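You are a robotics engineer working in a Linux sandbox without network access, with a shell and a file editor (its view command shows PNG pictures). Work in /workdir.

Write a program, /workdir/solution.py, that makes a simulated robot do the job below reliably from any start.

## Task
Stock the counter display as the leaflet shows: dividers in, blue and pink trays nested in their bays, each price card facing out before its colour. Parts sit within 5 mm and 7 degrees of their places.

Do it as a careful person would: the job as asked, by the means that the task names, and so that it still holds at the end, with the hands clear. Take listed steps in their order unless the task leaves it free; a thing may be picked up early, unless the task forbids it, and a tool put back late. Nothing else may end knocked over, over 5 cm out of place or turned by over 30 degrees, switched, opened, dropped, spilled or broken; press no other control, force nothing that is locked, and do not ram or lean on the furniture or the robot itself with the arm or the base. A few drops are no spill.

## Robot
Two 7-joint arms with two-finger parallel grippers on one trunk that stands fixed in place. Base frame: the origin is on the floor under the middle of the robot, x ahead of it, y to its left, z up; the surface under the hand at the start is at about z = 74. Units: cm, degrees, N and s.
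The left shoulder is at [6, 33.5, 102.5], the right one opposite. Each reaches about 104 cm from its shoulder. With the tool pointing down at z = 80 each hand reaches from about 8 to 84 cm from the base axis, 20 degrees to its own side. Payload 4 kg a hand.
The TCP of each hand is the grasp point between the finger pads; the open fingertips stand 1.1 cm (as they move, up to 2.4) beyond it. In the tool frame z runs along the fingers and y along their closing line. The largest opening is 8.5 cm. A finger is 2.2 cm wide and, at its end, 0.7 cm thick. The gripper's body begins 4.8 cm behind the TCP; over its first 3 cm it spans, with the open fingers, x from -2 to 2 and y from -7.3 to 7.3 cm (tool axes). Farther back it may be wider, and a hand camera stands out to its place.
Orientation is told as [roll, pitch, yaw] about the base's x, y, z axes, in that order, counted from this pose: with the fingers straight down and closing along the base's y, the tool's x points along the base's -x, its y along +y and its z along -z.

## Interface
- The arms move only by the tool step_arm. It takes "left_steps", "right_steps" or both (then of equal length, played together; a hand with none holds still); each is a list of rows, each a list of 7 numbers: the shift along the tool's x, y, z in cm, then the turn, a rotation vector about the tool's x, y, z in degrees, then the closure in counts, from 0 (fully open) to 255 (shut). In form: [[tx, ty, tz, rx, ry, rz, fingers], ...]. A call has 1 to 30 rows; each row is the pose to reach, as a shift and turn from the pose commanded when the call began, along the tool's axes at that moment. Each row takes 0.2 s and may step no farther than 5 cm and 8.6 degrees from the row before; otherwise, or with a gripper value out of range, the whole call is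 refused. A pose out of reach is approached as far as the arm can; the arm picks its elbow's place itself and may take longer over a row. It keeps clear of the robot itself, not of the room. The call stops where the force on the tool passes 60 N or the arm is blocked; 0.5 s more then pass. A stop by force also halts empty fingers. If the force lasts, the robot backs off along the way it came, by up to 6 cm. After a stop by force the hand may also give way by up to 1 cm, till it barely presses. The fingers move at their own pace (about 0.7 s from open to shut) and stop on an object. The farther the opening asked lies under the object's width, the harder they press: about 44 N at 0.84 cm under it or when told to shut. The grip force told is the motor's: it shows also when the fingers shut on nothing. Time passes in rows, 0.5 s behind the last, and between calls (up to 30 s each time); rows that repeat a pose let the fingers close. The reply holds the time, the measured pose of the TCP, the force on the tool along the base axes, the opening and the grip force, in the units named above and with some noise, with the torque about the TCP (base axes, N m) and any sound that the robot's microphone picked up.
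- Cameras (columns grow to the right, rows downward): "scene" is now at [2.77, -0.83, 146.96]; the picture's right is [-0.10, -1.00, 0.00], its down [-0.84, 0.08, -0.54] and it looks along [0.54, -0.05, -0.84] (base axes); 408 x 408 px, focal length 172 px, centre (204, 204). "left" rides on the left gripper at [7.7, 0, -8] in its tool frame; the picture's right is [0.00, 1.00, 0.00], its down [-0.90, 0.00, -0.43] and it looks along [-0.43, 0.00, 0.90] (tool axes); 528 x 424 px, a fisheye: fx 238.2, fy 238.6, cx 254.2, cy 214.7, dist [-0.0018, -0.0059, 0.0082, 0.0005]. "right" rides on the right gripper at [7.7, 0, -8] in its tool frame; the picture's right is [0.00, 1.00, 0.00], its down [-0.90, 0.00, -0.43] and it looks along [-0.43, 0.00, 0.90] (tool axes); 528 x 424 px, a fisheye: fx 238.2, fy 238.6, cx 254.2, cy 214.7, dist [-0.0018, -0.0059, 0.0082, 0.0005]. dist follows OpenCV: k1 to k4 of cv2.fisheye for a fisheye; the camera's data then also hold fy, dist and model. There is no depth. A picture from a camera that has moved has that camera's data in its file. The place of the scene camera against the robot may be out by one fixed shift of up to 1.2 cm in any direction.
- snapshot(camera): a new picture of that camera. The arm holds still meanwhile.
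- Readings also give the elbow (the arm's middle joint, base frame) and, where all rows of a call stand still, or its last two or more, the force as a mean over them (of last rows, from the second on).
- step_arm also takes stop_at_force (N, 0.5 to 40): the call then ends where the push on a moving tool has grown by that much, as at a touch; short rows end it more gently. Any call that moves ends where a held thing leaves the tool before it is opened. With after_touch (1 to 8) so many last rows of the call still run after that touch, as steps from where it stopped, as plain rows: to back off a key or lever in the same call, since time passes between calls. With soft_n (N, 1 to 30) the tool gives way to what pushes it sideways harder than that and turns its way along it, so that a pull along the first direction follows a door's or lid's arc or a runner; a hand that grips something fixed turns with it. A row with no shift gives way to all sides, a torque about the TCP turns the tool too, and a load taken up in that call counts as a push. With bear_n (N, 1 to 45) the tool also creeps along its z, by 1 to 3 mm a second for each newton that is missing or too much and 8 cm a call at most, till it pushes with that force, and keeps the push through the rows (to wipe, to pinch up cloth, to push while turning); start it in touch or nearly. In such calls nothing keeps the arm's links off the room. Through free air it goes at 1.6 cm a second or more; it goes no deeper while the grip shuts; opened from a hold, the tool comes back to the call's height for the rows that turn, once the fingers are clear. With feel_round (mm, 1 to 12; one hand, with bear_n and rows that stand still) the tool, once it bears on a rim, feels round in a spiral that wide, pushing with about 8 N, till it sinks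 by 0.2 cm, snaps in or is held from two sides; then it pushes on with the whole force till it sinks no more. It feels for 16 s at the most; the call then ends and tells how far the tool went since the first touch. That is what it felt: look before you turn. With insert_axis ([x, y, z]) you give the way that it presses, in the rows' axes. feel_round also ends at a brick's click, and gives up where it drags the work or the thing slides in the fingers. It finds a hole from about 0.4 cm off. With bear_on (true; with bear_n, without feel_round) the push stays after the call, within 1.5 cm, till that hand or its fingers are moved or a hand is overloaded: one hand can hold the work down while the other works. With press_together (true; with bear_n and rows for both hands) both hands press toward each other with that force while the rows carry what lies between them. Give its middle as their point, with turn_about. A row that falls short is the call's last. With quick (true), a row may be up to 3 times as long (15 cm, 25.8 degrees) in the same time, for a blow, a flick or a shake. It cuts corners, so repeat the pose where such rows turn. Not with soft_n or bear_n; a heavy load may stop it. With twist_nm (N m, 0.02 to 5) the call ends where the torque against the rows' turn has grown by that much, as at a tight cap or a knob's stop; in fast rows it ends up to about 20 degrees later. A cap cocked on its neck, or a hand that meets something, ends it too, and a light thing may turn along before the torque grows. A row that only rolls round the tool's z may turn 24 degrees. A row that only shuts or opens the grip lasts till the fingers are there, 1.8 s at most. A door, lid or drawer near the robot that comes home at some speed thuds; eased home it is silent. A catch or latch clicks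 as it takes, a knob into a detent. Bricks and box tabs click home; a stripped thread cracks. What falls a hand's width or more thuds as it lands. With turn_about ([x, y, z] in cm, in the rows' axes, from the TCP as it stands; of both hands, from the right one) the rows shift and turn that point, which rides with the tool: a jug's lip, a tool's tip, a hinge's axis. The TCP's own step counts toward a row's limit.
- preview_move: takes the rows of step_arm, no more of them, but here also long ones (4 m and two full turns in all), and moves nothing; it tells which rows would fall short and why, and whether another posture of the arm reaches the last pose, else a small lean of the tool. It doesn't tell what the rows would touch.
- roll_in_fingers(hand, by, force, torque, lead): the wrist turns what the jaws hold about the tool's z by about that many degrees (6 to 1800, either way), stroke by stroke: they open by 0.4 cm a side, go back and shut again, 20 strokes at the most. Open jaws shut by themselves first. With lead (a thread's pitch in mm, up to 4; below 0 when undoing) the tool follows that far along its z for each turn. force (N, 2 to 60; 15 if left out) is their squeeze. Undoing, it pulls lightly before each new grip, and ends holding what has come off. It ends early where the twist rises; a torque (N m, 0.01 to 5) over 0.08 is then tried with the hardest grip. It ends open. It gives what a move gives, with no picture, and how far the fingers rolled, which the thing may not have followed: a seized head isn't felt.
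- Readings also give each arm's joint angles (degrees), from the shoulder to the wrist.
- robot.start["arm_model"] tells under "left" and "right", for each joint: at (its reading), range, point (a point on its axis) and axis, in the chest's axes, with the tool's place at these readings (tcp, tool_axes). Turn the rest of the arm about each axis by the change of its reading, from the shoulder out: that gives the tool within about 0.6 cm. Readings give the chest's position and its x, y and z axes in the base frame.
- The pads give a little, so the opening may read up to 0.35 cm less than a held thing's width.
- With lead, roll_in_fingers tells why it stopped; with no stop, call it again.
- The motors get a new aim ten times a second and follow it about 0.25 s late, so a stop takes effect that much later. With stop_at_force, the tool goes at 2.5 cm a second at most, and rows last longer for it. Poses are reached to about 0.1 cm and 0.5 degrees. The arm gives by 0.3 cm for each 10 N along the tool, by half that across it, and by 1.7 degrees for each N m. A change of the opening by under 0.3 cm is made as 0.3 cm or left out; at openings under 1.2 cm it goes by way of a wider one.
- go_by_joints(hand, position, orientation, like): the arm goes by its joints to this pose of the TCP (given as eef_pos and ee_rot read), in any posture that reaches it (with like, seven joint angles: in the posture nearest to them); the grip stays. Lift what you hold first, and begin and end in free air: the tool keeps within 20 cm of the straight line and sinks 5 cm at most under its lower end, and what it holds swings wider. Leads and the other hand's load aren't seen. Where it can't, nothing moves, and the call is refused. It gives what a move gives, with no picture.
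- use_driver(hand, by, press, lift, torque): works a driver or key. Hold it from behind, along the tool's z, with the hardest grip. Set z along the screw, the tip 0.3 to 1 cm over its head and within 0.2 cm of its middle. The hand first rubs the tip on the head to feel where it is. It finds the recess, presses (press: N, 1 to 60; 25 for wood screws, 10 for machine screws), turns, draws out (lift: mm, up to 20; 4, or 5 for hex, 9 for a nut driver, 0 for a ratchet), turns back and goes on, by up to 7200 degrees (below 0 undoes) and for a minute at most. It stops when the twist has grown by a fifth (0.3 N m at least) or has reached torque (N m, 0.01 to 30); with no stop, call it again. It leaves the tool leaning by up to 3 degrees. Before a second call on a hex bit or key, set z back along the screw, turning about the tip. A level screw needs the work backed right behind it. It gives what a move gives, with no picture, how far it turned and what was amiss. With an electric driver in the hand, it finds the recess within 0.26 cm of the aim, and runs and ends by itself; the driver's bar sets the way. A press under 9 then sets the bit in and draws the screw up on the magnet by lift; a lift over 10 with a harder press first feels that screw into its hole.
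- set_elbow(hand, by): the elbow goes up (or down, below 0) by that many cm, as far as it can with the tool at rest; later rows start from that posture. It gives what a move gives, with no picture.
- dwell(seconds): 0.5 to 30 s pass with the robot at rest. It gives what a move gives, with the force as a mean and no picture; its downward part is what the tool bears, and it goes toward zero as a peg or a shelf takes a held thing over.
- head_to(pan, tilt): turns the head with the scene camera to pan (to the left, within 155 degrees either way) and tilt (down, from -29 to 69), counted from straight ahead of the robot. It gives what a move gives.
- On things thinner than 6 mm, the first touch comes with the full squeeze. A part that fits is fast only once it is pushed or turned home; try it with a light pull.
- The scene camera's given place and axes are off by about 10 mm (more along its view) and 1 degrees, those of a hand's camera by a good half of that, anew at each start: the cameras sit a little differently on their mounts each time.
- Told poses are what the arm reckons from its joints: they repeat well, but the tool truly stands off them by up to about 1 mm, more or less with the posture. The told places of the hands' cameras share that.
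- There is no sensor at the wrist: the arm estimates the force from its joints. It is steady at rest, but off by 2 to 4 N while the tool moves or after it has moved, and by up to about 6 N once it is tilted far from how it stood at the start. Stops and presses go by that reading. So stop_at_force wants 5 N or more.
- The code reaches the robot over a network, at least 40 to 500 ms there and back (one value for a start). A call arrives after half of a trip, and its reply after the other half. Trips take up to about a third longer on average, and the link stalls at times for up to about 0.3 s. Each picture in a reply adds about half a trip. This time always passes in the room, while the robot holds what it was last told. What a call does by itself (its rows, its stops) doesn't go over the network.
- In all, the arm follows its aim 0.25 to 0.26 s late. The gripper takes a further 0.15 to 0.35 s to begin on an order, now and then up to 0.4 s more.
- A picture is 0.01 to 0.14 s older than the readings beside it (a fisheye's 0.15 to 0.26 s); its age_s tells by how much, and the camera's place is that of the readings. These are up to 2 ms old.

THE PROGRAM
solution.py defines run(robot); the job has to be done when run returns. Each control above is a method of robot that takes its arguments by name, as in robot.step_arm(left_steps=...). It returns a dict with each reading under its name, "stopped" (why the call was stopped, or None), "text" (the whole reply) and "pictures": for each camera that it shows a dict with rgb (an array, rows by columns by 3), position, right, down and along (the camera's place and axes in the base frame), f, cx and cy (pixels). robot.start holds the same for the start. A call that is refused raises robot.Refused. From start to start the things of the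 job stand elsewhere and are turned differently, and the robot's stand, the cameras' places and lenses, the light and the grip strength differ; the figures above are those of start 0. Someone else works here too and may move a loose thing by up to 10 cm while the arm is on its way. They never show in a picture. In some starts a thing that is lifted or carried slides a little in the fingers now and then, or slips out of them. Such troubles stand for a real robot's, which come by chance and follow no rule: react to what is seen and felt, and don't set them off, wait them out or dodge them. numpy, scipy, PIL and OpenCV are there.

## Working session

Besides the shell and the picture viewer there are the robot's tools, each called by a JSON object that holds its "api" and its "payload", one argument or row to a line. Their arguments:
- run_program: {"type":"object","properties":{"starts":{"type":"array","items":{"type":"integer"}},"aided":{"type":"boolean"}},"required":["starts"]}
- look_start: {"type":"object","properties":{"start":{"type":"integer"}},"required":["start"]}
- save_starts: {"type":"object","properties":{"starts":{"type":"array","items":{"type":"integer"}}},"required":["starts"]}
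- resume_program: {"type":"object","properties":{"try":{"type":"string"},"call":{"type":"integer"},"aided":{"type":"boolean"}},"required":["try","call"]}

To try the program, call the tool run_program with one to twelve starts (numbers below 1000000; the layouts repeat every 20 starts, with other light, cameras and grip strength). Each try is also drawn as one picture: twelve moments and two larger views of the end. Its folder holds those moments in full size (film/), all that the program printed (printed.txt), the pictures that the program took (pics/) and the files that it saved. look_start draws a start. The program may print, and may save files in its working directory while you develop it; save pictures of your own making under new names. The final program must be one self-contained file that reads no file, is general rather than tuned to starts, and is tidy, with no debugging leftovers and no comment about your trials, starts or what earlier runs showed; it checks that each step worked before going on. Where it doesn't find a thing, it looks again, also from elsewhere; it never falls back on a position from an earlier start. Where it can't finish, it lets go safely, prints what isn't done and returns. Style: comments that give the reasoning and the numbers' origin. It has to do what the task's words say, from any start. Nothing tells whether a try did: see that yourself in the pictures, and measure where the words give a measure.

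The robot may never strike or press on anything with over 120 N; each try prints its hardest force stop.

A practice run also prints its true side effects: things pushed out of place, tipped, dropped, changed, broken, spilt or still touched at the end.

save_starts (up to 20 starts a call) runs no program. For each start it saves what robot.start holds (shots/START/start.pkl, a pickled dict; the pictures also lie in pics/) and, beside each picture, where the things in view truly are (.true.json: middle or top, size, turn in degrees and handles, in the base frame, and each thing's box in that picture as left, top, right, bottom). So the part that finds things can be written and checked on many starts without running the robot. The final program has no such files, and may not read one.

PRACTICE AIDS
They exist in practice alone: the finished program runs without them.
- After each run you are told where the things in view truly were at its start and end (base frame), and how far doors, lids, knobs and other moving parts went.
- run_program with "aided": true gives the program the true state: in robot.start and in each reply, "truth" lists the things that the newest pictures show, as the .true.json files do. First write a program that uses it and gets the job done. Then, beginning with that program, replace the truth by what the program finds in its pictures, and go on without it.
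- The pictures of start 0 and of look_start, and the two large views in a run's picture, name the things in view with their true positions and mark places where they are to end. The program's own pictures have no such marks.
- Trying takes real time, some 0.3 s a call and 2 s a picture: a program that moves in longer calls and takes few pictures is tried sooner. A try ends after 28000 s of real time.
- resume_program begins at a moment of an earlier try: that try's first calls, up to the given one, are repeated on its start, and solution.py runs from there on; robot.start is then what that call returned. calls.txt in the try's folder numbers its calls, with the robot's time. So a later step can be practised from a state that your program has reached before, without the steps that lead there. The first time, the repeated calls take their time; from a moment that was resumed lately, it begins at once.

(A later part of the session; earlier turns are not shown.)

```bash
cd /workdir; cat src/e_arm.py src/f_room.py src/g_parts.py
```

```text
# ---------------------------------------------------------------- arms

class Trouble(Exception):
    """A step did not go as planned."""


class NoWay(Trouble):
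    """No path to a pose is both clear and within reach; nothing has moved."""


# The hand camera's told place in the tool frame; it looks 25.5 degrees toward the fingers.
CAMERA = pose((7.7, 0, -8)) @ pose(turn=(0, -25.5, 0)) @ pose(turn=(0, 0, 90))
UPPER_ARM, FOREARM, WRIST = 42.1, 31.4, 31.0       # link lengths from the arm model; WRIST is joint 6 to the TCP
SPAN = UPPER_ARM + FOREARM                         # shoulder to wrist of the straight arm
HIGH = 108.0                                       # the hands pass over everything here; the leaflet's top is at 100.5
# Paths keep a little inside the joints' ends. Joint 3 also stays under 90 degrees and joint 6 keeps its sign:
# otherwise shoulder or wrist flip over, and the arm is left jammed against its ends.
JOINT_RANGE = np.array([(-150, 150), (-60, 120), (-85, 85), (6, 143), (-165, 165), (8, 115), (-172, 172)]).T


def tool_pose(xyz, yaw, lean=0.0):
    """Tool pose with the fingers down, turned by yaw, then leant so that the camera looks farther ahead."""
    return flat(*xyz, yaw) @ pose(turn=(0, -lean, 0)) @ DOWN


def aimed(target, distance, yaw, lean):
    """Tool pose that puts the target on the camera's axis at this distance."""
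    T = tool_pose((0, 0, 0), yaw, lean)
    return shifted(T, np.asarray(target) - apply(T @ CAMERA, (0, 0, distance)))


def yaw_and_tilt(T):
    """Splits the tool's orientation into a turn about the vertical and a tilt in the turned axes."""
    axis = np.cross([0, 0, -1], T[:3, 2])
    tilt = unit(axis) * np.degrees(np.arctan2(norm(axis), -T[2, 2]))
    yaw = heading(pose(turn=-tilt) @ T @ DOWN)
    return yaw, apply(flat(0, 0, 0, -yaw), tilt)


def line(start, goal, step=3.5, turn_step=8.0, spin=0, bow=(0, 0, 0)):
    """Rows from one pose to another, eased at both ends. A held thing that is level at both ends stays level.

    `spin` adds a full turn about the vertical and `bow` bends the line by that much at its middle.
    """
    (yaw0, tilt0), (yaw1, tilt1) = yaw_and_tilt(start), yaw_and_tilt(goal)
    turn, shift = wrap(yaw1 - yaw0) + spin, goal[:3, 3] - start[:3, 3]
    steps = max((norm(shift) + 2 * norm(bow)) / step, (abs(turn) + norm(tilt1 - tilt0)) / turn_step, 0.1)
    t = np.linspace(0, 1, 1 + int(np.ceil(1.3 * steps)))[1:, None]
    t -= 0.28 * np.sin(2 * np.pi * t) / (2 * np.pi)
    path = np.tile(np.eye(4), (len(t), 1, 1))
    path[:, :3, 3] = start[:3, 3] + t * shift + 4 * t * (1 - t) * bow
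    path[:, :3, :3] = (Rotation.from_rotvec((yaw0 + t * turn) * [0, 0, 1], degrees=True)
                       * Rotation.from_rotvec(tilt0 + t * (tilt1 - tilt0), degrees=True)).as_matrix()
    return path @ DOWN


def hand_spheres(opening):
    """Rows of x, y, z and radius that cover the hand in the tool frame, from the fingertips up to the wrist."""
    inner, tip = opening / 2, np.interp(opening, (0, 4, 8.5), (2.4, 2.2, 1.1))
    finger = [(x, inner + r, tip - back, r) for x in (-0.7, 0.7) for back, r in ((0.35, 0.4), (1.3, 0.65), (2.8, 0.65))]
    side = np.array([*finger, (0, inner + 2.1, tip - 4.9, 1.3), (0, 5.6, -6.6, 1.5), (5, 2.5, -15.5, 3)])
    middle = [(8.3, 0, -9.7, 2.4), (-4.2, 0, -9.9, 2.8), (0, 0, -9, 4), *((0, 0, -z, 4.8) for z in (14, 20, 26, WRIST))]
    return np.vstack([side, side * [1, -1, 1, 1], middle])


class Arm:
    def __init__(self, robot, name):
        self.robot, self.name = robot, name
        self.side = 1 if name == "left" else -1
        self.shoulder = np.array([6.0, 33.5 * self.side, 102.5])
        self.mount = np.eye(4)      # the camera's true place against its told one
        self.asked = 8.5            # the opening sent with each row
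        model, chest = robot.start["arm_model"][name], robot.start["chest position"]
        self.zero, self.axes, self.pivots = np.array(model["at"]), unit(np.array(model["axis"])), np.add(model["point"], chest)
        self.zero_tool = pose(np.add(model["tcp"], chest))
        self.zero_tool[:3, :3] = np.transpose(model["tool_axes"])
        self.twists = np.zeros((7, 4, 4))
        self.twists[:, :3, :3] = np.cross(np.eye(3), self.axes[:, None])
        self.twists[:, :3, 3] = np.cross(self.pivots, self.axes)
        self.read(robot.start)
        self.sent = self.tool       # the pose last commanded, which the rows count from

    def read(self, reply):
        self.tool = pose(reply[self.name + "_eef_pos"])
        self.tool[:3, :3] = Rotation.from_euler("xyz", reply[self.name + "_ee_rot"], degrees=True).as_matrix()
        self.tool = self.tool @ DOWN
        self.opening = reply[self.name + "_opening"]
        self.joints = np.array(reply[self.name + "_joint angles"])
        self.elbow = np.array(reply[self.name + "_elbow"])
        self.stopped = reply.get("stopped")

    def high_elbows(self, poses):
        """The wrist, and the elbow at its highest, for these tool poses."""
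        wrist = poses[:, :3, 3] - WRIST * poses[:, :3, 2]
        span = norm(wrist - self.shoulder, axis=1, keepdims=True)
        along = (wrist - self.shoulder) / span
        rise = np.arccos(np.clip((span ** 2 + UPPER_ARM ** 2 - FOREARM ** 2) / (2 * UPPER_ARM * span), -1, 1))
        up = unit([0, 0, 1] - along[:, 2:] * along)
        return wrist, self.shoulder + UPPER_ARM * (np.cos(rise) * along + np.sin(rise) * up)

    def strain(self, poses):
        """A quick cost that grows as poses near the arm's limits, with a high elbow; infinite if out of reach.

        Joint 4 folds to a span of 25 cm; `bend` is joint 6 and `twist` is joint 7.
        """
        poses = np.asarray(poses)
        wrist, elbow = self.high_elbows(poses)
        x, y, z = np.einsum("nij,ni->jn", poses[:, :3, :3], wrist - elbow)
        span, bend, twist = norm(wrist - self.shoulder, axis=1), *np.degrees(np.arctan2([np.hypot(x, y), abs(y)], [z, x]))
        spare = np.array([SPAN - span.max(), span.min() - 25, (118 - bend.max()) / 5])
        if spare.min() < 0:
            return np.inf
        return (2 / (spare + 0.05)).sum() + max(0, 25 - bend.min()) / 6 + max(0, twist.max() - 145) / 15

    def follow(self, joints, poses):
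        """Predicts a path: the joints at its end, the elbow along it and a cost. None if it leaves the joints' range.

        The arm takes the least joint motion that moves the tool as asked; so reckoned, the joints come out within 2 degrees.
        """
        low, high = np.minimum(JOINT_RANGE[0], joints - 1), np.maximum(JOINT_RANGE[1], joints + 1)
        spare, elbows = np.inf, []
        for T in poses:
            angles = np.radians(joints - self.zero)[:, None, None]
            turns = np.eye(4) + np.sin(angles) * self.twists + (1 - np.cos(angles)) * self.twists @ self.twists
            links = np.array(list(itertools.accumulate(turns, np.matmul)))
            tool = links[-1] @ self.zero_tool
            axes, pivots = (np.einsum("nij,nj->ni", links[:, :3, :3], each) for each in (self.axes, self.pivots))
            J = np.hstack([np.cross(axes, tool[:3, 3] - pivots - links[:, :3, 3]), axes]).T
            error = np.r_[T[:3, 3] - tool[:3, 3], np.cross(tool[:3, :3].T, T[:3, :3].T).sum(0) / 2]
            joints = joints + np.degrees(J.T @ np.linalg.solve(J @ J.T + 1e-6 * np.eye(6), error))
            spare = np.minimum(spare, np.minimum(joints - low, high - joints))
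            if spare.min() < 0:
                return None
            elbows.append(pivots[3] + links[3, :3, 3])
        return joints, np.array(elbows), (15 / (spare + 3)).sum()

    def rows(self, poses):
        """The poses as rows. Their rotation vectors run on past half a turn, or the wrist would be wound back."""
        closure = np.interp(self.asked, (0, 0.8, 1.9, 5.2, 8.5), (255, 230, 200, 100, 0))       # as measured
        rows = [np.zeros(7)]
        for T in poses:
            row = six(inv(self.sent) @ T)
            turns = row[3:] + 360 * np.arange(-2, 3)[:, None] * unit(row[3:])
            rows.append(np.r_[row[:3], turns[norm(turns - rows[-1][3:6], axis=1).argmin()], closure])
        return {self.name + "_steps": np.array(rows[1:]).tolist()}

    def reaches(self, poses):
        """Asks the robot whether the arm would get through these poses, from where it is now."""
        try:
            return "every row is in reach" in self.robot.preview_move(**self.rows(poses))["text"]
        except self.robot.Refused:
            return False

    def drawn_in(self, T, slack=1.7):
        """T, moved toward the shoulder on its level if it is out of reach."""
        out = T[:3, 3] - WRIST * T[:3, 2] - self.shoulder
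        excess = max(0.0, norm(out[:2]) - np.sqrt((SPAN - slack) ** 2 - out[2] ** 2))
        return shifted(T, -excess * unit(out * [1, 1, 0]))

    def spheres(self, poses, opening, elbows=None):
        """Centres (poses x spheres x 3) and radii of spheres that cover the hand and the forearm."""
        hand = hand_spheres(opening)
        wrist, elbow = self.high_elbows(poses)
        forearm = wrist[:, None] + np.linspace(0.2, 1, 5)[:, None] * ((elbow if elbows is None else elbows) - wrist)[:, None]
        return np.hstack([carried(poses, hand[:, :3]), forearm]), np.r_[hand[:, 3], [5.5] * 5]

    def play(self, poses, hold=0, **options):
        """Runs through tool poses, 30 to a call. False if the arm was stopped or fell short."""
        poses = [*poses, *[poses[-1]] * hold]
        for first in range(0, len(poses), 30):
            batch = poses[first:first + 30]
            try:
                reply = self.robot.step_arm(**self.rows(batch), **options)
            except self.robot.Refused as refusal:
                raise Trouble("a move was refused: %s" % refusal)
            self.read(reply)
            if reply["stopped"] or "out of reach" in reply["text"]:
                self.sent = self.tool
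                return False
            # The pose reached scatters by 0.7 mm and 0.3 degrees about the commanded one, so small misses count in part.
            miss = six(inv(batch[-1]) @ self.tool)
            self.sent = batch[-1] @ pose(0.3 * miss[:3], 0.3 * miss[3:]) if norm(miss[:3]) < 0.25 else self.tool
        return True

    def move(self, goal, step=3.5, hold=0, **options):
        return self.play(line(self.sent, goal, step), hold, **options)

    def grip(self, opening):
        self.asked = opening
        self.play([self.sent], hold=3)

    def raise_elbow(self):
        """The elbow drifts sideways from move to move; 0.6 cm under its top it has swung by about 12 degrees."""
        if self.high_elbows(self.tool[None])[1][0, 2] - self.elbow[2] > 0.6:
            try:
                self.read(self.robot.set_elbow(hand=self.name, by=30))
            except self.robot.Refused:
                pass        # ways are planned from the joints as they stand

    def flipped(self):
        """Whether shoulder or wrist are turned over, so that straight ways run into the joints' ends."""
        return abs(self.joints[0]) > 90 or self.joints[5] < 0

    def unwind(self):
        """Lifts the empty hand clear and takes the arm by its joints to a plain posture with a high elbow."""
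        self.move(raised(self.sent, max(0.0, HIGH - self.sent[2, 3])))
        try:
            self.read(self.robot.go_by_joints(hand=self.name, position=[45, 27 * self.side, HIGH], orientation=[0, 0, 0],
                                              like=[0, 20, -15, 85, 5, 80, 160]))
        except self.robot.Refused:
            return      # ways are planned from the joints as they stand
        self.sent = self.tool

    def holds(self):
        """The fingers read 0.17 cm on a card, 0.26 on a divider, 0.4 on a tray's rim and 0 on nothing."""
        return self.asked == 0 and 0.07 < self.opening < 0.8

    def gripper(self):
        return Body(gripper_shape(self.opening), self.tool)

    def look(self):
        view = View(self.robot.snapshot(camera=self.name)["pictures"][self.name], self)
        view.hiding = [self.gripper()]
        return view


# ---------------------------------------------------------------- paths that keep clear

class Way:
    """A path up to a height, across and down again."""

    def __init__(self, arm, start, goal, height, spin, bow):
        above = [arm.drawn_in(raised(T, height - T[2, 3])) if height > T[2, 3] else T for T in (start, goal)]
        self.legs = [(start, above[0], 0, (0, 0, 0))] * (above[0] is not start) + [(*above, spin, bow)]
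        self.legs += [(above[1], goal, 0, (0, 0, 0))] * (above[1] is not goal)

    def poses(self, pace=1.0):
        """At pace 1 the rows are 3.5 cm and 8 degrees long, a little within what step_arm allows."""
        return [T for a, b, spin, bow in self.legs for T in line(a, b, 3.5 * pace, 8 * pace, spin, bow)]

    def sketch(self):
        """Few and long rows, for a preview."""
        return self.poses(7)


class Room:
    """The two arms and the things known to be on the table."""

    def __init__(self, robot):
        self.arms = [Arm(robot, "left"), Arm(robot, "right")]
        self.table = TABLE          # refined once the display has been measured
        self.bodies, self.top = [], None        # `top` is the table, as one of the bodies

    def other(self, arm):
        return self.arms[arm is self.arms[0]]

    def gaps(self, points, radii, ignore=()):
        """For each pose's spheres, the least distance to the table and the things on it."""
        gap = np.full(points.shape[:-1], np.inf)
        for body in self.bodies:
            if body not in ignore:
                local = apply(inv(body.T), points)
                for hull in body.shape.hulls:
                    gap = np.minimum(gap, (local @ hull.planes[:, :3].T + hull.planes[:, 3]).max(-1))
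        return (gap - radii).min(1)

    def hand_gaps(self, arm, poses, opening, ignore=(), elbows=None):
        return self.gaps(*arm.spheres(np.asarray(poses), opening, elbows), ignore)

    def arm_gaps(self, arm, poses, other_pose, elbows=None):
        """For each pose, the distance between the two arms, less 2 cm for elbows that have swung."""
        points, radii = arm.spheres(np.asarray(poses), 3.0, elbows)
        others, other_radii = self.other(arm).spheres(other_pose[None], 8.5)
        return (norm(points[:, :, None] - others[0], axis=-1) - radii[:, None] - other_radii).min((1, 2)) - 2

    def ways(self, arm, joints, start, goal, load=None, grasp=None, then=()):
        """Ways within the joints' range that keep 2 cm from everything (less only close to tight ends), the plainest first.

        `grasp` is the pose of the tool in the frame of the load; `then` are poses to go on to in straight lines.
        """
        opening, held = (max(arm.asked, 2.0), []) if load is None else (0.5, [load])

        def room_at(poses, elbows=None):
            gaps = np.minimum(self.hand_gaps(arm, poses, opening, held, elbows),
                              self.arm_gaps(arm, poses, self.other(arm).tool, elbows))
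            for body in held:
                gaps = np.minimum(gaps, self.gaps(carried(poses @ inv(grasp), body.shape.outline), 0, held))
            return gaps

        ends, low = room_at(np.array([start, goal])), min(start[2, 3], goal[2, 3])
        turn = wrap(yaw_and_tilt(goal)[0] - yaw_and_tilt(start)[0])
        onward = [T for a, b in zip([goal, *then], then) for T in line(a, b, 2)]
        # Joint 7 takes most of a turn about the vertical, and the shoulder up to 90 degrees.
        spins = [spin for spin in (0, 360, -360) if abs(joints[6] - arm.side * (turn + spin)) < 265]
        bows = [(0, 0, 0), (-10, 0, 0), (10, 0, 0), (0, 12 * arm.side, 0), (-20, 0, 0)]
        if held and isinstance(load.kind, Card):
            # A card could not be got out of a tray again, so it keeps to the bare strip 10 cm from the table's edge.
            bows.insert(0, (np.clip(self.top.T[0, 3] + 10 - (start + goal)[0, 3] / 2, -12, 12), 0, 0))
        for bow in bows:
            found = []
            # The lowest clear way and a high one are offered: height changes how the wrist winds.
            for spin, rises in itertools.product(spins, ((0, 2, 4, 6, 9, 13), (18, 24, 30))):
                for rise in rises:
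                    way = Way(arm, start, goal, low + rise, spin, bow)
                    fine = np.array(way.poses(0.6))
                    course = arm.follow(joints, [*fine, *onward])
                    near = [gap - 0.2 + 0.4 * norm(fine[:, :3, 3] - T[:3, 3], axis=1) for gap, T in zip(ends, (start, goal))]
                    if course and (room_at(fine, course[1][:len(fine)]) > np.minimum(2.0, np.minimum(*near))).all():
                        way.joints = course[0]
                        found.append((course[2] + len(fine) / 15 + rise / 6, way))
                        break
            yield from (way for _, way in sorted(found, key=lambda entry: entry[0]))

    def way_to(self, arm, goal, load=None, grasp=None, then=()):
        """The first clear way from here that the robot's own preview confirms."""
        for way in itertools.islice(self.ways(arm, arm.joints, arm.sent, goal, load, grasp, then), 6):
            if arm.reaches(way.sketch()):
                return way
        raise NoWay("no clear way for the %s hand" % arm.name)

    def travel(self, arm, goal, load=None, then=()):
        """Moves along a clear way and rests for two rows, since a picture is up to 0.26 s old.

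        Where a row falls short all the same, a new way is planned from there.
        """
        grasp = None if load is None else inv(load.T) @ arm.tool
        for as_planned in (load is not None, False, False):
            if not as_planned:
                arm.raise_elbow()
            try:
                way = self.way_to(arm, goal, load, grasp, then)
            except NoWay:
                if as_planned:
                    continue
                raise
            done = arm.play(way.poses(), hold=2)
            if load is not None:
                load.T = arm.tool @ inv(grasp)
                if not arm.holds():
                    raise Trouble("the %s slipped out of the fingers" % load.name)
            if done:
                return
            if arm.stopped:
                break
        raise Trouble("the %s hand did not get through" % arm.name)


# ---------------------------------------------------------------- the three kinds of parts

class Grasp:
    """The tool's pose in a part's frame. `give` is how the part yields as the fingers shut; dear grasps come last."""

    def __init__(self, tool, opening, cost, give=np.eye(4)):
        self.tool, self.opening, self.cost, self.give = tool, opening, cost, give

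    def on(self, T):
        return T @ self.give @ self.tool


class Kind:
    """What a kind of part looks like and how it is handled.

    patches     what the search by colour looks for
    stands      height of its origin over the table as it waits
    play        how far it may stand from where it was last seen (3 x cm, 3 x degrees, in its own axes)
    slide       how far it may lie off its grasp, in the tool's axes: flat pads let a plate move only in its own plane
    opening     of the fingers, to let go
    mouth       how far over its seat it enters what guides it
    spare       how much higher than planned it may be let go, if it has slid deeper into the fingers
    flip        turns it over within about the same outline
    """
    slide, spare = (0.8, 0.02, 0.8, 0.05, 6, 0.05), 0.25


class Divider(Kind):
    name, opening, mouth, stands = "divider", 1.8, RAIL - DECK, 0.0
    turns, yaws, play = (0, 180), range(0, 180, 3), (0.8, 0.4, 0.04, 0.2, 0.1, 2)
    flip, lying = pose((0, 0, 5), (180, 0, 0)), pose((0, 0, 0.9), (90, 0, 0))

    def __init__(self):
        self.shape, self.patches = divider_shape(), [("grey", 4.7, 9, 0.3), ("grey", 0.2, 7.5, 0.9)]
        # By its faces, 3 cm deep.
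        self.grasps = [Grasp(flat(0, 0, 0, side) @ tool_pose((shift, 0, 4.4), 0, lean), 1.8, abs(shift) / 3 + abs(lean) / 15)
                       for side in (0, 180) for shift in (0, -3, 3, -6, 6) for lean in (0, -15, 15, -30, 30)]
        # Close beside another one, there is only room for fingers that are barely open.
        self.grasps += [Grasp(flat(0, 0, 0, side) @ tool_pose((shift, 0, 4.4), 0, lean), 1.0, 4 + abs(shift) / 3 + abs(lean) / 15)
                        for side in (0, 180) for shift in (0, -3, 3) for lean in (0, -20, 20)]
        # Fallen on its side, by the half of its foot that then stands up, 0.65 cm deep.
        self.grasps += [Grasp(flat(0, 0, 0, side) @ inv(self.lying) @ tool_pose((shift, -0.1, 3.55), yaw), 1.8, abs(shift))
                        for side in (0, 180) for shift in (0, -3, 3) for yaw in (0, 180)]


class Tray(Kind):
    opening, mouth, stands, spare = 2.0, 5.0, 0.0, 0.7
    turns, yaws, play = (0, 180), range(0, 180, 4), (0.6, 0.6, 0.04, 0.2, 0.2, 3)
    slide = (0.8, 0.05, 0.8, 1.5, 6, 0.7)       # held by one wall, it sags by 2 degrees
    flip = pose((0, 0, 7.1), (180, 0, 0))

    def __init__(self, tint):
        self.name, self.shape, self.patches = tint + " tray", tray_shape(tint), [(tint, 3.6, 7.7, 5.2)]
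        # By the middle of a wall, along its slope, 1.6 cm deep. The bays seldom leave room beside the long walls.
        walls = [flat(0, 0, 0, turn) @ pose((-half, 0, 3.55), (0, -28, 0))
                 for turn, half in ((0, 7.65), (180, 7.65), (90, 5.15), (270, 5.15))]
        self.grasps = [Grasp(wall @ tool_pose((0, 0, 0.8), side, lean), 2.0, abs(lean) / 12 + 2 * (number > 1))
                       for number, wall in enumerate(walls) for side in (-90, 90) for lean in (0, -10, 10, -20, 20, -32, 32)]


class Card(Kind):
    opening, mouth, stands = 1.3, RAIL - CHANNEL_FLOOR, 0.8
    turns, play, flip = (0,), (0.2, 0.5, 0.05, 0.3, 3, 2), pose((0, 0, 4.6), (180, 0, 0))

    def __init__(self, tint):
        self.name, self.shape, self.tint = tint + " card", card_shape(tint), tint
        # By its faces, 1.4 cm deep. Its slot lets it tip by some 8 degrees, which helps at the end of the reach.
        self.grasps = [Grasp(tool_pose((0, 0, 5.6), side, lean), 1.5 + abs(tip) / 12, abs(lean) / 15 + abs(tip) / 2,
                             pose((0, 0, 0.6), (0, tip, 0)) @ pose((0, 0, -0.6)))
                       for side in (-90, 90) for lean in (0, -15, 15, -30, 30) for tip in (0, -4, 4, -7, 7, -10, 10, -13, 13)]


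class Part(Body):
    def __init__(self, kind, T):
        super().__init__(kind.shape, T, kind.name)
        self.kind, self.place, self.tried, self.ledge = kind, None, [], None

    def lies(self):
        """Whether it is over 45 degrees from upright."""
        return self.T[2, 2] < 0.7


class Place:
    """Where a part is to go, in the display's frame.

    `drop` is how far it may slide home by itself, where the fingers have no room to take it all the way.
    """

    def __init__(self, kind, seat, drop=0.3, lead=0.0):
        self.kind, self.seat, self.drop, self.lead = kind, seat, drop, lead


def leaflet_steps():
    """The places in the leaflet's order: three dividers, blue and pink trays by turns (four and three), two cards."""
    divider, trays = Divider(), {tint: Tray(tint) for tint in BAYS}
    return [*(Place(divider, flat(0, y, DECK)) for y in SLOTS),
            *(Place(trays[tint], flat(0, BAYS[tint], DECK + k // 2 * NEST), *((2.6, 0.55) if k > 1 else ()))
              for k, tint in zip(range(7), itertools.cycle(BAYS))),
            *(Place(Card(tint), flat(CHANNEL_X, y, CHANNEL_FLOOR), 1.4) for tint, y in BAYS.items())]
```

```bash
cd /workdir; cat t54.py; cat replay.py; cat mock.py; cat tail_dev.py; cat src/h_survey.py
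```

```text
from mock import *
import replay,dev
run,call,scall='024_start210',430,None
S=pickle.load(open(f'runs/{run}/states.pkl','rb'));print(list(S));tr=pickle.load(open(f'runs/{run}/trace.pkl','rb'))
r,job=make(10);j2=replay.state(run,430);job.bodies=j2.bodies;job.places=j2.places;job.cards=j2.cards;job.display,job.top=j2.display,j2.top
rd=[t for t in tr if t[0]<=call][-1][2];r.state.update(rd)
for a in job.arms: a.read(r.state);a.sent=a.tool;print(a.name,a.tool[:3,3],a.joints)
print(six(job.top.T),six(job.display.T))
card=job.loose(job.places[10].kind)[0];pl=job.places[10]
_w=Job.workable
def workable(self,move,T):
    arm, taking, (stop, *onward) = move.arm, self.taking(move.grasp, T), self.placing(move, move.grasp.tool)
    ap = self.approach(arm, move.grasp.opening, taking)
    print(T[:2,3],card.kind.grasps.index(move.grasp),ap and ap.joints.round(),end=' ')
    if ap:
        print(len(list(self.ways(arm, ap.joints, taking[-1], stop, move.part, move.grasp.tool, onward))),len(list(self.ways(arm, ap.joints, taking[-1], stop, move.part, move.grasp.tool))),[round(yaw_and_tilt(x)[0]) for x in (taking[-1],stop,*onward)],end='')
    print()
    return _w(self,move,T)
Job.workable=workable
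print(job.ledge(card,pl))
print('-----');job.rest(job.arms[0]);print(job.arms[0].joints.round());print(job.ledge(card,pl))
T=job.top.T @ flat(0,-13, 0.08, 180) @ pose((OVERHANG - 4.6, 0, 0), (0, 90, 0)) @ flat(0, 0, 0, 90 + 90 * np.sign(card.T[2,0]))
for g in (0,45):
  m=Move(card,pl,job.arms[0],card.kind.grasps[g],job.display.T@pl.seat);arm=m.arm
  taking,(stop,*onward)=job.taking(m.grasp,T),job.placing(m,m.grasp.tool);ap=job.approach(arm,1.5,taking)
  if not ap: continue
  keep=JOINT_RANGE.copy();JOINT_RANGE[:]=[[-999]*7,[999]*7]
  for spin in (0,-360):
   for bow in ((0,0,0),(10,0,0)):
    J=ap.joints;Js=[]
    for P in Way(arm,taking[-1],stop,taking[-1][2,3]+4,spin,bow).poses(0.6): J=arm.follow(J,[P])[0];Js.append(J)
    print(g,spin,bow,np.min(Js,0).round(),np.max(Js,0).round())
  JOINT_RANGE[:]=keep
from dev import *
class R0:
    class Refused(Exception): pass
    start=pickle.load(open('shots/0/start.pkl','rb'))
def measures(run): return pickle.load(open(f'runs/{run}/measures.pkl','rb'))
def rebuild(run,m):
    job=Job(R0);K={k.name:k for k in job.kinds};S={'display':DISPLAY,'walls':Shape([box((0,1),(0,1),(-9,-8),UNKNOWN)],1),'table':TOP,'stand':STAND,'leaflet':LEAFLET,'carton':CARTON,'block':BLOCK};B={}
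    for name,num,T,pl in m['bodies']:
        b=Part(K[name],T) if name in K else Body(S[name],T,name)
        if pl: b.place=job.places[pl-1]
        B[num]=b;job.bodies.append(b)
    job.display=job.bodies[0];job.table=job.display.T[2,3];job.part=B[m['part']]
    P=pic_of_call(run);calls=[c for c in P if c<=m['call']][-len(m['views']):];V=[]
    for c,(an,T,hid) in zip(calls,m['views']):
        v=view_at(run,c);v.T=T;v.hiding=[Body(gripper_shape(o),h) for h,o in hid];V.append(v)
    return job,V,[B[n] for n in m['stack']]
def err(part,m):
    c=apply(part.T,(part.shape.outline.min(0)+part.shape.outline.max(0))/2)
    T=[t for t in m['truth'] if part.name.split()[-1] in t['name']]
    return np.array(min(T,key=lambda t:norm(c-t['centre']))['centre'])-c if T else np.zeros(3)
def at(run,call): 
    m=[m for m in measures(run) if m['call']==call][0];return (m,*rebuild(run,m))
def state(run,call):
    S=pickle.load(open(f'runs/{run}/states.pkl','rb'))[call]
    job=Job(R0);K={k.name:k for k in job.kinds};shapes=dict(display=DISPLAY,table=TOP,stand=STAND,leaflet=LEAFLET,carton=CARTON,block=BLOCK)
    for name,T,pl,cur,lost in S['bodies']:
        b=Part(K[name],T) if name in K else Body(shapes[name],T,name)
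        if pl: b.place=job.places[pl-1]
        if cur: job.part=b
        (job.lost if lost else job.bodies).append(b)
    job.display,job.top=job.bodies[:2];job.table=S['table']
    return job
def views_to(run,call,n=3,opening=8.5):
    return [view_at(run,c,opening) for c in [c for c in pic_of_call(run) if c<=call][-n:]]
"planner test without pictures: perfect arm, true poses"
from dev import *
import sys,re
class Robot:
    class Refused(Exception): pass
    def __init__(s,n):
        s.start=pickle.load(open(f'shots/{n}/start.pkl','rb'));s.state={k:v for k,v in s.start.items() if k!='pictures'};s.rows=0;s.calls=0
    def preview_move(s,**k):
        assert all(len(v)<=30 for v in k.values()),'too many rows'
        return {'text':'every row is in reach'}
    def step_arm(s,**k):
        for arm in s.job.arms:
            rows=k.get(arm.name+'_steps')
            if not rows: continue
            P=np.array([arm.sent@pose(r[:3],r[3:6]) for r in rows]);Q=np.array([arm.sent,*P])
            for a,b in zip(Q,Q[1:]):
                d=six(inv(a)@b)
                assert norm(d[:3])<=5 and norm(d[3:])<=8.6,d
            T=P[-1];n=arm.name;keep=JOINT_RANGE.copy();JOINT_RANGE[:]=[[-999]*7,[999]*7];J,El,_=arm.follow(arm.joints,np.repeat(P,2,0));JOINT_RANGE[:]=keep
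            if (J<keep[0]-4).any() or (J>keep[1]+4).any(): print('   joints out',n,J.round())
            s.state[n+'_eef_pos']=T[:3,3];s.state[n+'_ee_rot']=Rotation.from_matrix((T@DOWN)[:3,:3]).as_euler('xyz',degrees=True)
            s.state[n+'_joint angles']=J;s.state[n+'_elbow']=El[-1];s.state[n+'_opening']=arm.asked or 0.3
            s.rows+=len(rows);s.calls+=1
        return {**s.state,'stopped':None,'text':''}
    def set_elbow(s,hand,by):
        arm=[a for a in s.job.arms if a.name==hand][0];keep=JOINT_RANGE.copy();JOINT_RANGE[:]=[[-999]*7,[999]*7];s.calls+=1;s.elbows+=1
        J=arm.joints;best=arm.follow(J,[arm.tool]*3)
        for sign in (1,-1):
            while True:
                c=arm.follow(best[0]+[0,0,2*sign,0,0,0,0],[arm.tool]*4)
                if c[1][-1,2]<=best[1][-1,2]+1e-3 or abs(c[0][6])>175: break
                best=c
        JOINT_RANGE[:]=keep;s.state[hand+'_joint angles']=best[0];s.state[hand+'_elbow']=best[1][-1]
        return {**s.state,'stopped':None,'text':''}
    elbows=0
    def go_by_joints(s,hand,position,orientation,like):
        arm=[a for a in s.job.arms if a.name==hand][0];T=tool_pose(position,0);keep=JOINT_RANGE.copy();JOINT_RANGE[:]=[[-999]*7,[999]*7]
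        J,El,_=arm.follow(np.array(like,float),[T]*12);JOINT_RANGE[:]=keep;print('   unwind',hand)
        s.state.update({hand+'_eef_pos':T[:3,3],hand+'_ee_rot':[0,0,0],hand+'_joint angles':J,hand+'_elbow':El[-1]})
        return {**s.state,'stopped':None,'text':''}
def world(job,n,rng=None):
    T=truth(n);get=lambda k:[t for t in T if k in t['name']]
    D=get('display')[0]['centre'];job.display=Body(DISPLAY,flat(D[0]+.3,D[1],74),'display');job.top=Body(TOP,job.display.T@flat(-29,70,0),'table');job.bodies=[job.display,job.top,Body(STAND,np.eye(4),'stand')]
    L=get('leaflet');L=L[0] if L else dict(centre=(D[0]+30,D[1]+3,0),yaw=-90)
    job.bodies+=[Body(LEAFLET,flat(L['centre'][0],L['centre'][1],74,L['yaw']+90)@flat(-2.9,0,0),'leaflet'),Body(CARTON,job.display.T@flat(32,-47,0),'carton')]
    K={k.name:k for k in job.kinds};p=off.load(f'shots/{n}/pics/000_scene.png')
    for t in get('divider'): job.bodies.append(Part(K['divider'],flat(*t['centre'][:2],74,t['yaw'])))
    j=[t for t in json.load(open(f'shots/{n}/pics/000_scene.true.json'))['things'] if 'tray' in t['name']]
    assert len(j)==7
    for i,t in enumerate(j): job.bodies.append(Part(K['blue tray' if i<4 else 'pink tray'],flat(*t['centre'][:2],74,t['yaw']+90)))
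    j=[t for t in json.load(open(f'shots/{n}/pics/000_scene.true.json'))['things'] if 'card' in t['name']] 
    if len(j)<2: j=get('card')
    if len(j)<2: j=[dict(centre=(D[0]+12,D[1]-38),yaw=-90),dict(centre=(D[0]+7,D[1]-38),yaw=-90)];print('   (cards guessed)')
    for nm,t in zip(('blue card','pink card'),j): job.bodies.append(Part(K[nm],flat(*t['centre'][:2],74.8,t['yaw']+90)))
    job.bodies.append(Body(BLOCK,flat(*np.mean([t['centre'][:2] for t in j],0),74,j[0]['yaw']+90),'block'))
def make(n):
    r=Robot(n);job=Job(r);r.job=job;world(job,n)
    job.review=lambda *a:job.rest_both();job.faces_out=lambda *a:True;job.head_lead=lambda *a:1;job.look=lambda arm:None;job.refit=lambda *a:1.0;job.measure=lambda *a:None
    return r,job
def go(n,verbose=False,change=None):
    r,job=make(n);out=[];t=time.time()
    if change: change(job)
    for arm in job.arms: job.rest(arm)
    for place in job.places:
        try:
            for _ in range(4):
                m=job.choose(place);job.carry_out(m);out.append(m.arm.name[0]+str(m.part.kind.grasps.index(m.grasp))+('' if m.place is place else '(shunt %s %s)'%(m.part.name,m.place.seat[:2,3])))
                if m.place is place: break
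            else: raise Trouble('loop')
        except Trouble as e:
            import traceback;tb=[f.name for f in traceback.extract_tb(e.__traceback__)][1:]
            out.append('FAIL %s %s %s'%(place.kind.name,tb,e));break
    else:
        for arm in job.arms: job.rest(arm)
    print(n,' '.join(out),'| rows',r.rows,'calls',r.calls,'elbows',r.elbows,'cpu %.0f'%(time.time()-t),flush=True)
    return job
if __name__=='__main__':
    for n in map(int,sys.argv[1:]) if sys.argv[1:] else range(20): go(n)


# ---- development logging
import functools, time as _time, pickle as _pickle
np.set_printoptions(precision=2, suppress=True, linewidth=200)
_log = open("log.txt", "w"); _state = dict(calls=0, t=0, depth=0, truth=[], trace=[])
def log(*a): print("%3d %5.0f " % (_state["calls"], _state["t"]) + "  " * _state["depth"], *a, file=_log, flush=True)
def _fmt(x):
    if isinstance(x, Body): return "%s%s" % (x.name, six(x.T))
    if isinstance(x, Arm): return x.name
    if isinstance(x, Place): return "place%s" % x.seat[:3, 3]
    if isinstance(x, Kind): return x.name
    if isinstance(x, np.ndarray): return str(six(x)[:3]) if x.shape == (4, 4) else str(x)
    if isinstance(x, (list, tuple)): return "[%d]" % len(x) if len(x) > 5 or any(isinstance(v, View) for v in x) else "(" + ", ".join(map(_fmt, x)) + ")"
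    if isinstance(x, float): return "%.2f" % x
    return str(x)
def _wrap(cls, name, after=None, before=False):
    f = getattr(cls, name)
    @functools.wraps(f)
    def g(self, *a, **k):
        if before: log(name, *map(_fmt, a))
        _state["depth"] += 1
        try: r = f(self, *a, **k)
        except Exception as e:
            _state["depth"] -= 1; log(name, "RAISED", repr(e)); raise
        _state["depth"] -= 1
        if after: after(self, r, *a, **k)
        return r
    setattr(cls, name, g)
DROPS = []     # (word, index of the step_arm call while holding, fraction of its rows)
def _inject(f, k):
    job = _state.get("job"); arm = job and job.arm
    if not (arm and arm.holds() and arm.name + "_steps" in k):
        if not (arm and arm.holds()): _state["held"] = 0
        return f(**k)
    _state["held"] = _state.get("held", 0) + 1
    if not (DROPS and DROPS[0][0] in job.part.name and DROPS[0][1] == _state["held"]): return f(**k)
    rows = k[arm.name + "_steps"]; i = int(DROPS.pop(0)[2] * len(rows)); rows = rows + rows[-1:] * 4
    rows = rows[:i] + [r[:6] + [215] for r in rows[i:i + 3]]
    f(**{**k, arm.name + "_steps": rows[:30]}); _state["calls"] += 1
    r = f(**{arm.name + "_steps": [[0] * 6 + [255]] * 4}); r["stopped"] = "INJECTED drop"
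    return r
class _Robot:
    def __init__(s, r): s._r = r; s.start = r.start; s.Refused = r.Refused
    def __getattr__(s, n):
        f = getattr(s._r, n)
        def g(**k):
            r = _inject(f, k) if n == "step_arm" else f(**k); _state["calls"] += 1; _state["t"] = r.get("time", _state["t"])
            if "left_joint angles" in r: _state["trace"].append((_state["calls"], n, {k: v for k, v in r.items() if k.startswith(("left_", "right_"))}))
            if r.get("truth"): _state["truth"] = r["truth"]
            odd = [l for l in r["text"].split("\n") if any(w in l for w in ("sound", "heard", "thud", "reach", "short"))]
            if n == "set_elbow": return r
            if n == "preview_move": "every row" in r["text"] or log("  preview", r["text"][:130])
            elif r["stopped"] or odd: log("!!", (r["stopped"] or "")[:90], odd, "" if "as much as was asked" in (r["stopped"] or "") else r["text"].replace("\n", " | "))
            return r
        return g
def _true(body):
    c = apply(body.T, (body.shape.outline.min(0) + body.shape.outline.max(0)) / 2)
    T = [t for t in _state["truth"] if body.name.split()[-1] in t["name"]]
    if not T: return ""
    t = min(T, key=lambda t: norm(c - t["centre"])); return "true-est %s yaw %s tilt %s" % (np.array(t["centre"]) - c, t["yaw"], t["tilt"])
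_wrap(Survey, "refit", lambda s, r, b, v, *a: log("refit", _fmt(b), len(v), "share %.2f" % r, _true(b)))
_wrap(Survey, "calibrate", lambda s, r, *a: (log("calibrate", r, _fmt(s.display), [six(x.mount) for x in s.arms]), _pickle.dump((s.display.T, {x.name: x.mount for x in s.arms}), open("cal.pkl", "wb"))))
_wrap(Job, "choose", lambda s, r, *a: log("choose", _fmt((r.part, r.arm, r.part.kind.grasps.index(r.grasp), r.place, r.cost)) if isinstance(r, Move) else "stroke " + _fmt((r.part, r.arm, r.course[1], r.course[2])) + " yaw %.0f -> %.0f" % (yaw_and_tilt(r.course[1])[0], yaw_and_tilt(r.course[2])[0])))
_wrap(Job, "settle", lambda s, r, p, *a: log("filled", np.array(s.part.miss(s.seat(p, s.part.T)))))
_wrap(Job, "carry_out"); _wrap(Job, "recover", before=True)
_wrap(Job, "workable", lambda s, r, m, T: r or log("not workable", m.arm.name, T[:2, 3], m.part.kind.grasps.index(m.grasp)))
_wrap(Job, "push", lambda s, r, k: log("pushed", s.arm.tool[:3, 3], s.arm.joints.round()))
_wrap(Job, "locate", lambda s, r, p, v: log("located" if p in s.bodies else "NOT located", p.name, p.middle(), "up", p.T[2, :3], _true(p)))
_wrap(Job, "ledge", lambda s, r, *a: log("ledge", r is not None and apply(inv(s.top.T) @ r, (0, 0, 2.3))))
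_wrap(Job, "head_lead", lambda s, r, *a: log("head_lead %.2f" % r))
def _keep(name):
    f = getattr(Job, name)
    def g(s, place):
        _state["job"] = s
        _state.setdefault("states", {})[_state["calls"]] = dict(action=name, place=s.places.index(place), table=s.table, mounts=[a.mount for a in s.arms], asked=[a.asked for a in s.arms], arm=s.arm and s.arm.name, home=s.home,
            bodies=[(b.name, b.T, getattr(b, "place", None) and s.places.index(b.place) + 1, b is s.part, b in s.lost) for b in s.bodies + s.lost])
        _pickle.dump(_state["states"], open("states.pkl", "wb"))
        return f(s, place)
    setattr(Job, name, g)
_keep("advance"); _keep("recover")
_wrap(Job, "shift_part", lambda s, r, goal, *a, **k: log("shift", r, "off", six(inv(goal) @ s.part.T), "z %.2f" % (s.part.T[2, 3] - s.table), "open", s.arm.opening, "j", s.arm.joints.round()))
_wrap(Job, "free_hand", before=True); _wrap(Survey, "review", before=True); _wrap(Survey, "overview", before=True)
_wrap(Survey, "faces_out", lambda s, r, *a: log("faces_out", r))
_mh = Job.measure
def _measure(s, views, play, frame, *a):
    arm, part = s.arm, s.part
    T0, D0 = part.T, s.display.T; _state["fits"] = 0
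    _state.setdefault("measures", []).append(dict(call=_state["calls"], play=play, frame=frame, part=part.number, stack=[b.number for b in (a[0] if a else [])], views=[(v.arm.name, v.T, [(h.T, x.opening) for h, x in zip(v.hiding, s.arms)]) for v in views],
< truncated lines 235-284 >
...sts on something."""
        return part.T[2, 2] < 0.97 or abs(part.T[2, 3] - self.table - part.kind.stands) > 0.6

    def missing(self, kind):
        return sum(place.kind is kind for place in self.places) - len(self.parts(kind))

    def look(self, arm):
        view = arm.look()
        view.hiding = [each.gripper() for each in self.arms]
        return view

    def look_from(self, arm, poses):
        """Pictures from those of the poses that the arm has a clear way to."""
        views = []
        for T in poses:
            try:
                self.travel(arm, arm.drawn_in(T, 2.7))
                views.append(self.look(arm))
            except NoWay:
                continue
        return views

    def aside(self, arm):
        """Where an idle hand leaves the display and most of the table to the other one."""
        middle = self.display.T[1, 3] if self.display else 0.0
        return tool_pose((30, arm.side * max(44, 45 + arm.side * middle), HIGH), 120 * arm.side)

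    def rest(self, arm):
        if norm(six(inv(self.aside(arm)) @ arm.tool)) > 2:
            try:
                self.travel(arm, self.aside(arm))
            except NoWay:
                arm.unwind()
                self.travel(arm, self.aside(arm))

    def rest_both(self):
        """From their resting places the arms have the most ways open."""
        for arm in self.arms:
            self.rest(arm)

    def overview(self, stops):
        views = []
        for arm in self.arms:
            arm.asked = 8.5
            if arm.flipped():
                arm.unwind()
            views += self.look_from(arm, [tool_pose((x, y * arm.side, HIGH), yaw * arm.side) for x, y, yaw in stops])
        return views

    def nearer(self, point):
        """The hand that is nearer to a point; the other one makes room."""
        arm = min(self.arms, key=lambda each: norm(point - each.shoulder))
        self.rest(self.other(arm))
        return arm

    def close_ups(self, point, distance=30, turns=(-75, 75, 180), lean=0):
        """Pictures of a spot from several sides."""
        arm = self.nearer(point)
        arm.asked = 8.5
        outward = bearing(point - arm.shoulder)
        return self.look_from(arm, [aimed(point, distance, outward + turn, lean) for turn in turns])

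    def calibrate(self, views):
        """Finds the display's pose and the true mounts of both hand cameras (up to 1.6 cm off) in one fit.

        Returns for each hand the share of the display's edges that a typical view of it confirms.
        """
        mounts = [Free((0.5, 0.5, 0.9, 0.6, 0.6, 0.6), [view for view in views if view.arm is arm]) for arm in self.arms]
        for arm, mount in zip(self.arms, mounts):
            mount.value = six(arm.mount)
        stand = Free((1.5, 1.5, 0.1, 0.01, 0.01, 4), [self.display])
        stand.value[2] = self.display.T[2, 3] - self.table
        fit(views, [self.display], [], [*mounts, stand, *steady(views)], (20, 8, 3))
        shares = [np.median([agreement([view], self.display, []) for view in mount.things] or 0) for mount in mounts]
        for arm, mount in zip(self.arms, mounts):
            arm.mount = pose(mount.value[:3], mount.value[3:])
        for view in views:
            view.T = view.told @ view.arm.mount
        return shares

    def find_display(self):
        """Finds the display from above, then pictures it from all sides for the calibration. Returns all views."""
        views = []
        for stops in OVERVIEWS:
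            views += self.overview(stops)
            for _, T in candidates(views, [("grey", DECK, 9.8, 14.5)], self.table, range(-88, 89, 4))[:1]:
                self.display = Body(DISPLAY, T, "display")
            if self.display and max(self.calibrate(views)) > 0.5:
                break
        else:
            raise Trouble("the display was not found")
        self.top = Body(TOP, self.display.T @ flat(-29, 70, 0), "table")        # roughly; it is fitted later
        self.bodies = [self.display, self.top, Body(STAND, np.eye(4), "stand")]
        # Turning about the fingers shows the camera's offset across them, a leaning view the offset along them.
        for yaws in ((290, 200, 110, 20), (245, 155, 65), (270, 180, 90, 0)):
            x, y, z = self.display.T[:3, 3]
            for arm in self.arms:
                views += self.look_from(arm, [aimed((x - 3, y, z + 3), 34, 270 * arm.side, 33),
                                              *(tool_pose((x - 2, y, z + 18), yaw * arm.side) for yaw in yaws)])
                self.rest(arm)
            if min(self.calibrate(views)) > 0.75:
                self.table = self.display.T[2, 3]
                return views
        raise Trouble("the cameras could not be calibrated")

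    def find_fixtures(self, views):
        """Finds the table's edges, and the leaflet and the carton, which only have to be kept clear of."""
        self.top.T[2, 3] = self.table
        fit(views, [self.top], self.bodies, [Free((2, 2, 0.01, 0.01, 0.01, 1), [self.top])], (20, 8, 3))
        behind, yaws = ((self.display.T[0, 3] + 12, TABLE_AREA[0][1]), TABLE_AREA[1]), range(-20, 21, 2)
        for _, T in candidates(views, [("any", 0.3, 4, 21)], self.table, yaws, behind, ((0, 1), (0, -1), (-1, 0)))[:1]:
            leaflet = Body(LEAFLET, T, "leaflet")
            fit(views, [leaflet], self.bodies, [Free((1, 1, 0.01, 0.01, 0.01, 3), [leaflet])], (8, 4))
            self.bodies.append(leaflet)
        top = [("any", 0.3, 7, 9.5), ("wood", 11, 7, 9.5)]
        for _, T in candidates(views, top, self.table, yaws[::2], behind, ((0, 1), (-1, 0)))[:1]:
            self.bodies.append(Body(CARTON, T, "carton"))

    def refit(self, body, views, play, reaches=(8, 4, 3)):
        """Fits one body to the views. Returns the share of its edges that they confirm."""
        fit(views, [body], self.bodies, [Free(play, [body]), *steady(views)], reaches)
        for view in views:
            view.T = view.told @ view.arm.mount
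        return agreement(views, body, self.bodies)

    def spots(self, views, patches, yaws, near=None):
        """Likely poses for a thing, on the whole table or near a pose, and over 1.5 cm from what is known."""
        x, y = (self.display.T if near is None else near)[:2, 3]
        area = ((x - 31, x + 31), (y - 66, y + 66)) if near is None else ((x - 8, x + 8), (y - 8, y + 8))
        found = candidates(views, patches, self.table, yaws, area)
        return (T for _, T in found if self.gaps(apply(T, [[(0, 0, 1)]]), 1.5, [self.top])[0] > 0)

    def tinted(self, card, views, side, height):
        """How much of its tint a card shows across this height on its face (side -1) or its back; 0.15 if that is unseen."""
        points = apply(card.T, [(0.1 * side, y, height + z) for y in (-2, -1, 0, 1, 2) for z in (-0.35, 0, 0.35)])
        facing = [view for view in views if side * unit(view.T[:3, 3] - points[7]) @ card.T[:3, 0] > 0.1]
        return tint_map(facing, card.kind.tint, points[None]).mean() if facing else 0.15

    def faces_out(self, card, views):
        """Whether the card is the right way round: its back has its tint all over, its face only at the top."""
        return self.tinted(card, views, -1, 2.35) < self.tinted(card, views, 1, 2.35)

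    def head_lead(self, card, views):
        """Positive if the card's face shows its coloured band at the top, negative if at the bottom, 0 if it is unseen."""
        return self.tinted(card, views, -1, 3.95) - self.tinted(card, views, -1, 0.65)

    def sunk(self, part):
        """How deep a part reaches into the table or the display's deck; the deck's outer 5 mm are left out."""
        points = apply(inv(self.display.T) @ part.T, part.shape.outline)
        return max(0.0, (DECK * (abs(points[:, :2]) < (9.1, 14.0)).all(1) - points[:, 2]).max())

    def confirm(self, part, views, play, reaches=(8, 4, 3)):
        """Like refit, but halves the share if the fit has ended on another part (nested trays are 0.6 cm apart) or
        has sunk in, which would hide the edges that do not agree."""
        share = self.refit(part, views, play, reaches)
        gaps = [abs(other.middle() - part.middle()) for other in self.parts(part.kind) if other is not part]
        return share / 2 if any((gap < (1.5, 1.5, 0.35)).all() for gap in gaps) or self.sunk(part) > 0.4 else share

    def find(self, kind, views, guesses):
        """Adds parts of this kind at those guesses that the views confirm; a doubtful one gets a closer look."""
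        for T in itertools.islice(guesses, 8):
            part, nearest = Part(kind, T), sorted(views, key=lambda view: norm((view.T - T)[:3, 3]))[:8]
            share = self.confirm(part, nearest, kind.play)
            if isinstance(kind, Card) and not self.faces_out(part, nearest):
                part.T = part.T @ flat(0, 0, 0, 180)
                share = self.confirm(part, nearest, kind.play)
            if DOUBTFUL < share < FOUND:
                share = self.confirm(part, self.close_ups(part.middle(), 27, (-50, 50, 130)), kind.play) + 0.1
            if share > FOUND:
                self.bodies.append(part)
            if not self.missing(kind):
                return

    def find_cards(self, views):
        """The cards are too small to be found from high up, so their wooden block is sought and pictured closely."""
        self.bodies = [body for body in self.bodies if body.shape is not BLOCK]
        wood, yaws = [("wood", 2, 3.8, 3.8)], range(-45, 45, 6)
        for spot in itertools.islice(self.spots(views, wood, yaws), 3):
            close = self.close_ups(apply(spot, (0, 0, 3)), 25)
            blocks = [Body(BLOCK, T @ flat(0, 0, 0, turn), "block")
                      for T in itertools.islice(self.spots(close, wood, yaws, spot), 1) for turn in (-6, 6, 84, 96)]
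            shares = [self.refit(block, close, BLOCK_PLAY, (12, 6, 3)) for block in blocks]
            if max(shares, default=0) > DOUBTFUL:
                block = blocks[np.argmax(shares)]
                self.bodies.append(block)
                for T in (block.T @ flat(x, 0, Card.stands) for x in (-2.5, 2.5)):
                    band = apply(T, [[(0, y, z) for y in (-2, -1, 0, 1, 2) for z in (3.6, 4.0, 4.4)]])
                    for kind in self.cards:
                        if self.missing(kind) and tint_map(close, kind.tint, band).mean() > 0.04:
                            self.find(kind, close, [T])
                return

    def find_all(self, views):
        """Looks for every part that is not known, and again from other places if some are still missing."""
        for stops in (None, *OVERVIEWS[::-1]):
            if stops and any(self.missing(kind) for kind in self.kinds):
                views = self.overview(stops)
            for kind in self.kinds:
                if kind not in self.cards and self.missing(kind):
                    self.find(kind, views, self.spots(views, kind.patches, kind.yaws))
            if any(self.missing(kind) for kind in self.cards):
                self.find_cards(views)

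    def hone(self, part, views, T):
        """Fits a part in any attitude, from pose T and, while in doubt, from round the best fit. Returns the share.

        Narrow and wide searches take turns, since a wide one can also stray from a good guess.
        """
        share, middle = 0.0, part.shape.middle
        for tries, guess in enumerate([*np.zeros((2, 6)), *RANDOM.normal(size=(10, 6)) * TUMBLE_PLAY]):
            part.T = T @ pose(middle + guess[:3], guess[3:]) @ pose(-middle)
            part.T = raised(part.T, self.sunk(part))
            found = self.confirm(part, views, TUMBLE_PLAY, (12, 6, 3) if tries % 2 else (5, 5, 4, 3))
            if found > share:
                share, T = found, part.T
            if share > SURE or (share < DOUBTFUL and tries > 2):
                break
        part.T = T
        return share

    def still_there(self, part, views):
        """Whether the views confirm a part, which is refitted if so. A fallen one has near misses, so it must fit well."""
        last = part.T
        if self.fallen(part):
            found = self.hone(part, views, last) > SURE
        else:
            found = self.confirm(part, views, part.kind.play, (12, 6, 3)) > FOUND
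        part.T = part.T if found else last
        return found

    def locate(self, part, views):
        """Adds a part that has come to rest in any attitude near its last pose, if the best of several fits finds it."""
        last, fits = part.T, []
        for by_colour in (True, False, True, True):
            guess = tumbled(views, part.shape, self.bodies, np.array([*last[:2, 3], self.table])) if by_colour else last
            fits.append((self.hone(part, views, guess), part.T))
            fits.append((self.hone(part, views, part.T @ part.kind.flip), part.T))
            if max(share for share, _ in fits) > SURE:
                break
        share, part.T = max(fits, key=lambda entry: entry[0])
        if share > DOUBTFUL:
            views = [*self.close_ups(part.middle(), 25, (-50, 50, 130)), *views]
            share = self.hone(part, views, part.T)
        if share < FOUND:
            part.T = last
            return
        if part.kind in self.cards:
            if not self.faces_out(part, views):
                part.T = part.T @ flat(0, 0, 0, 180)
            # A card that lies face down is taken to have toppled about its lower edge; that is checked once it is held.
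            if self.head_lead(part, views) + 0.02 * part.T[:3, 1] @ last[:3, 1] < 0:
                part.T = part.T @ part.kind.flip
            self.refit(part, views, TUMBLE_PLAY)
        self.bodies.append(part)

    def review(self, point):
        """Looks a spot over. What is no longer there is sought nearby in any attitude, then upright on the whole table."""
        point = np.array([*point[:2], self.table + 3])
        views = self.close_ups(point, 30, RANDOM.uniform(-20, 20) + np.array([-75, 75, 180]))
        near = [body for body in self.bodies if norm(body.middle() - point) < 18]
        for part in self.loose():
            if part in near and not self.still_there(part, views):
                self.bodies.remove(part)
                self.lost.append(part)
        if any(body.shape is BLOCK and self.refit(body, views, BLOCK_PLAY) < DOUBTFUL for body in near):
            self.find_cards(views)
        for part in self.lost * min(len(self.lost), 2):     # one that lies against another fits better once that is known
            if self.missing(part.kind) and part not in self.bodies:
                self.locate(part, views)
        self.find_all(views)
        self.lost = [part for part in self.lost if self.missing(part.kind) and part not in self.bodies]
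        self.rest_both()
```

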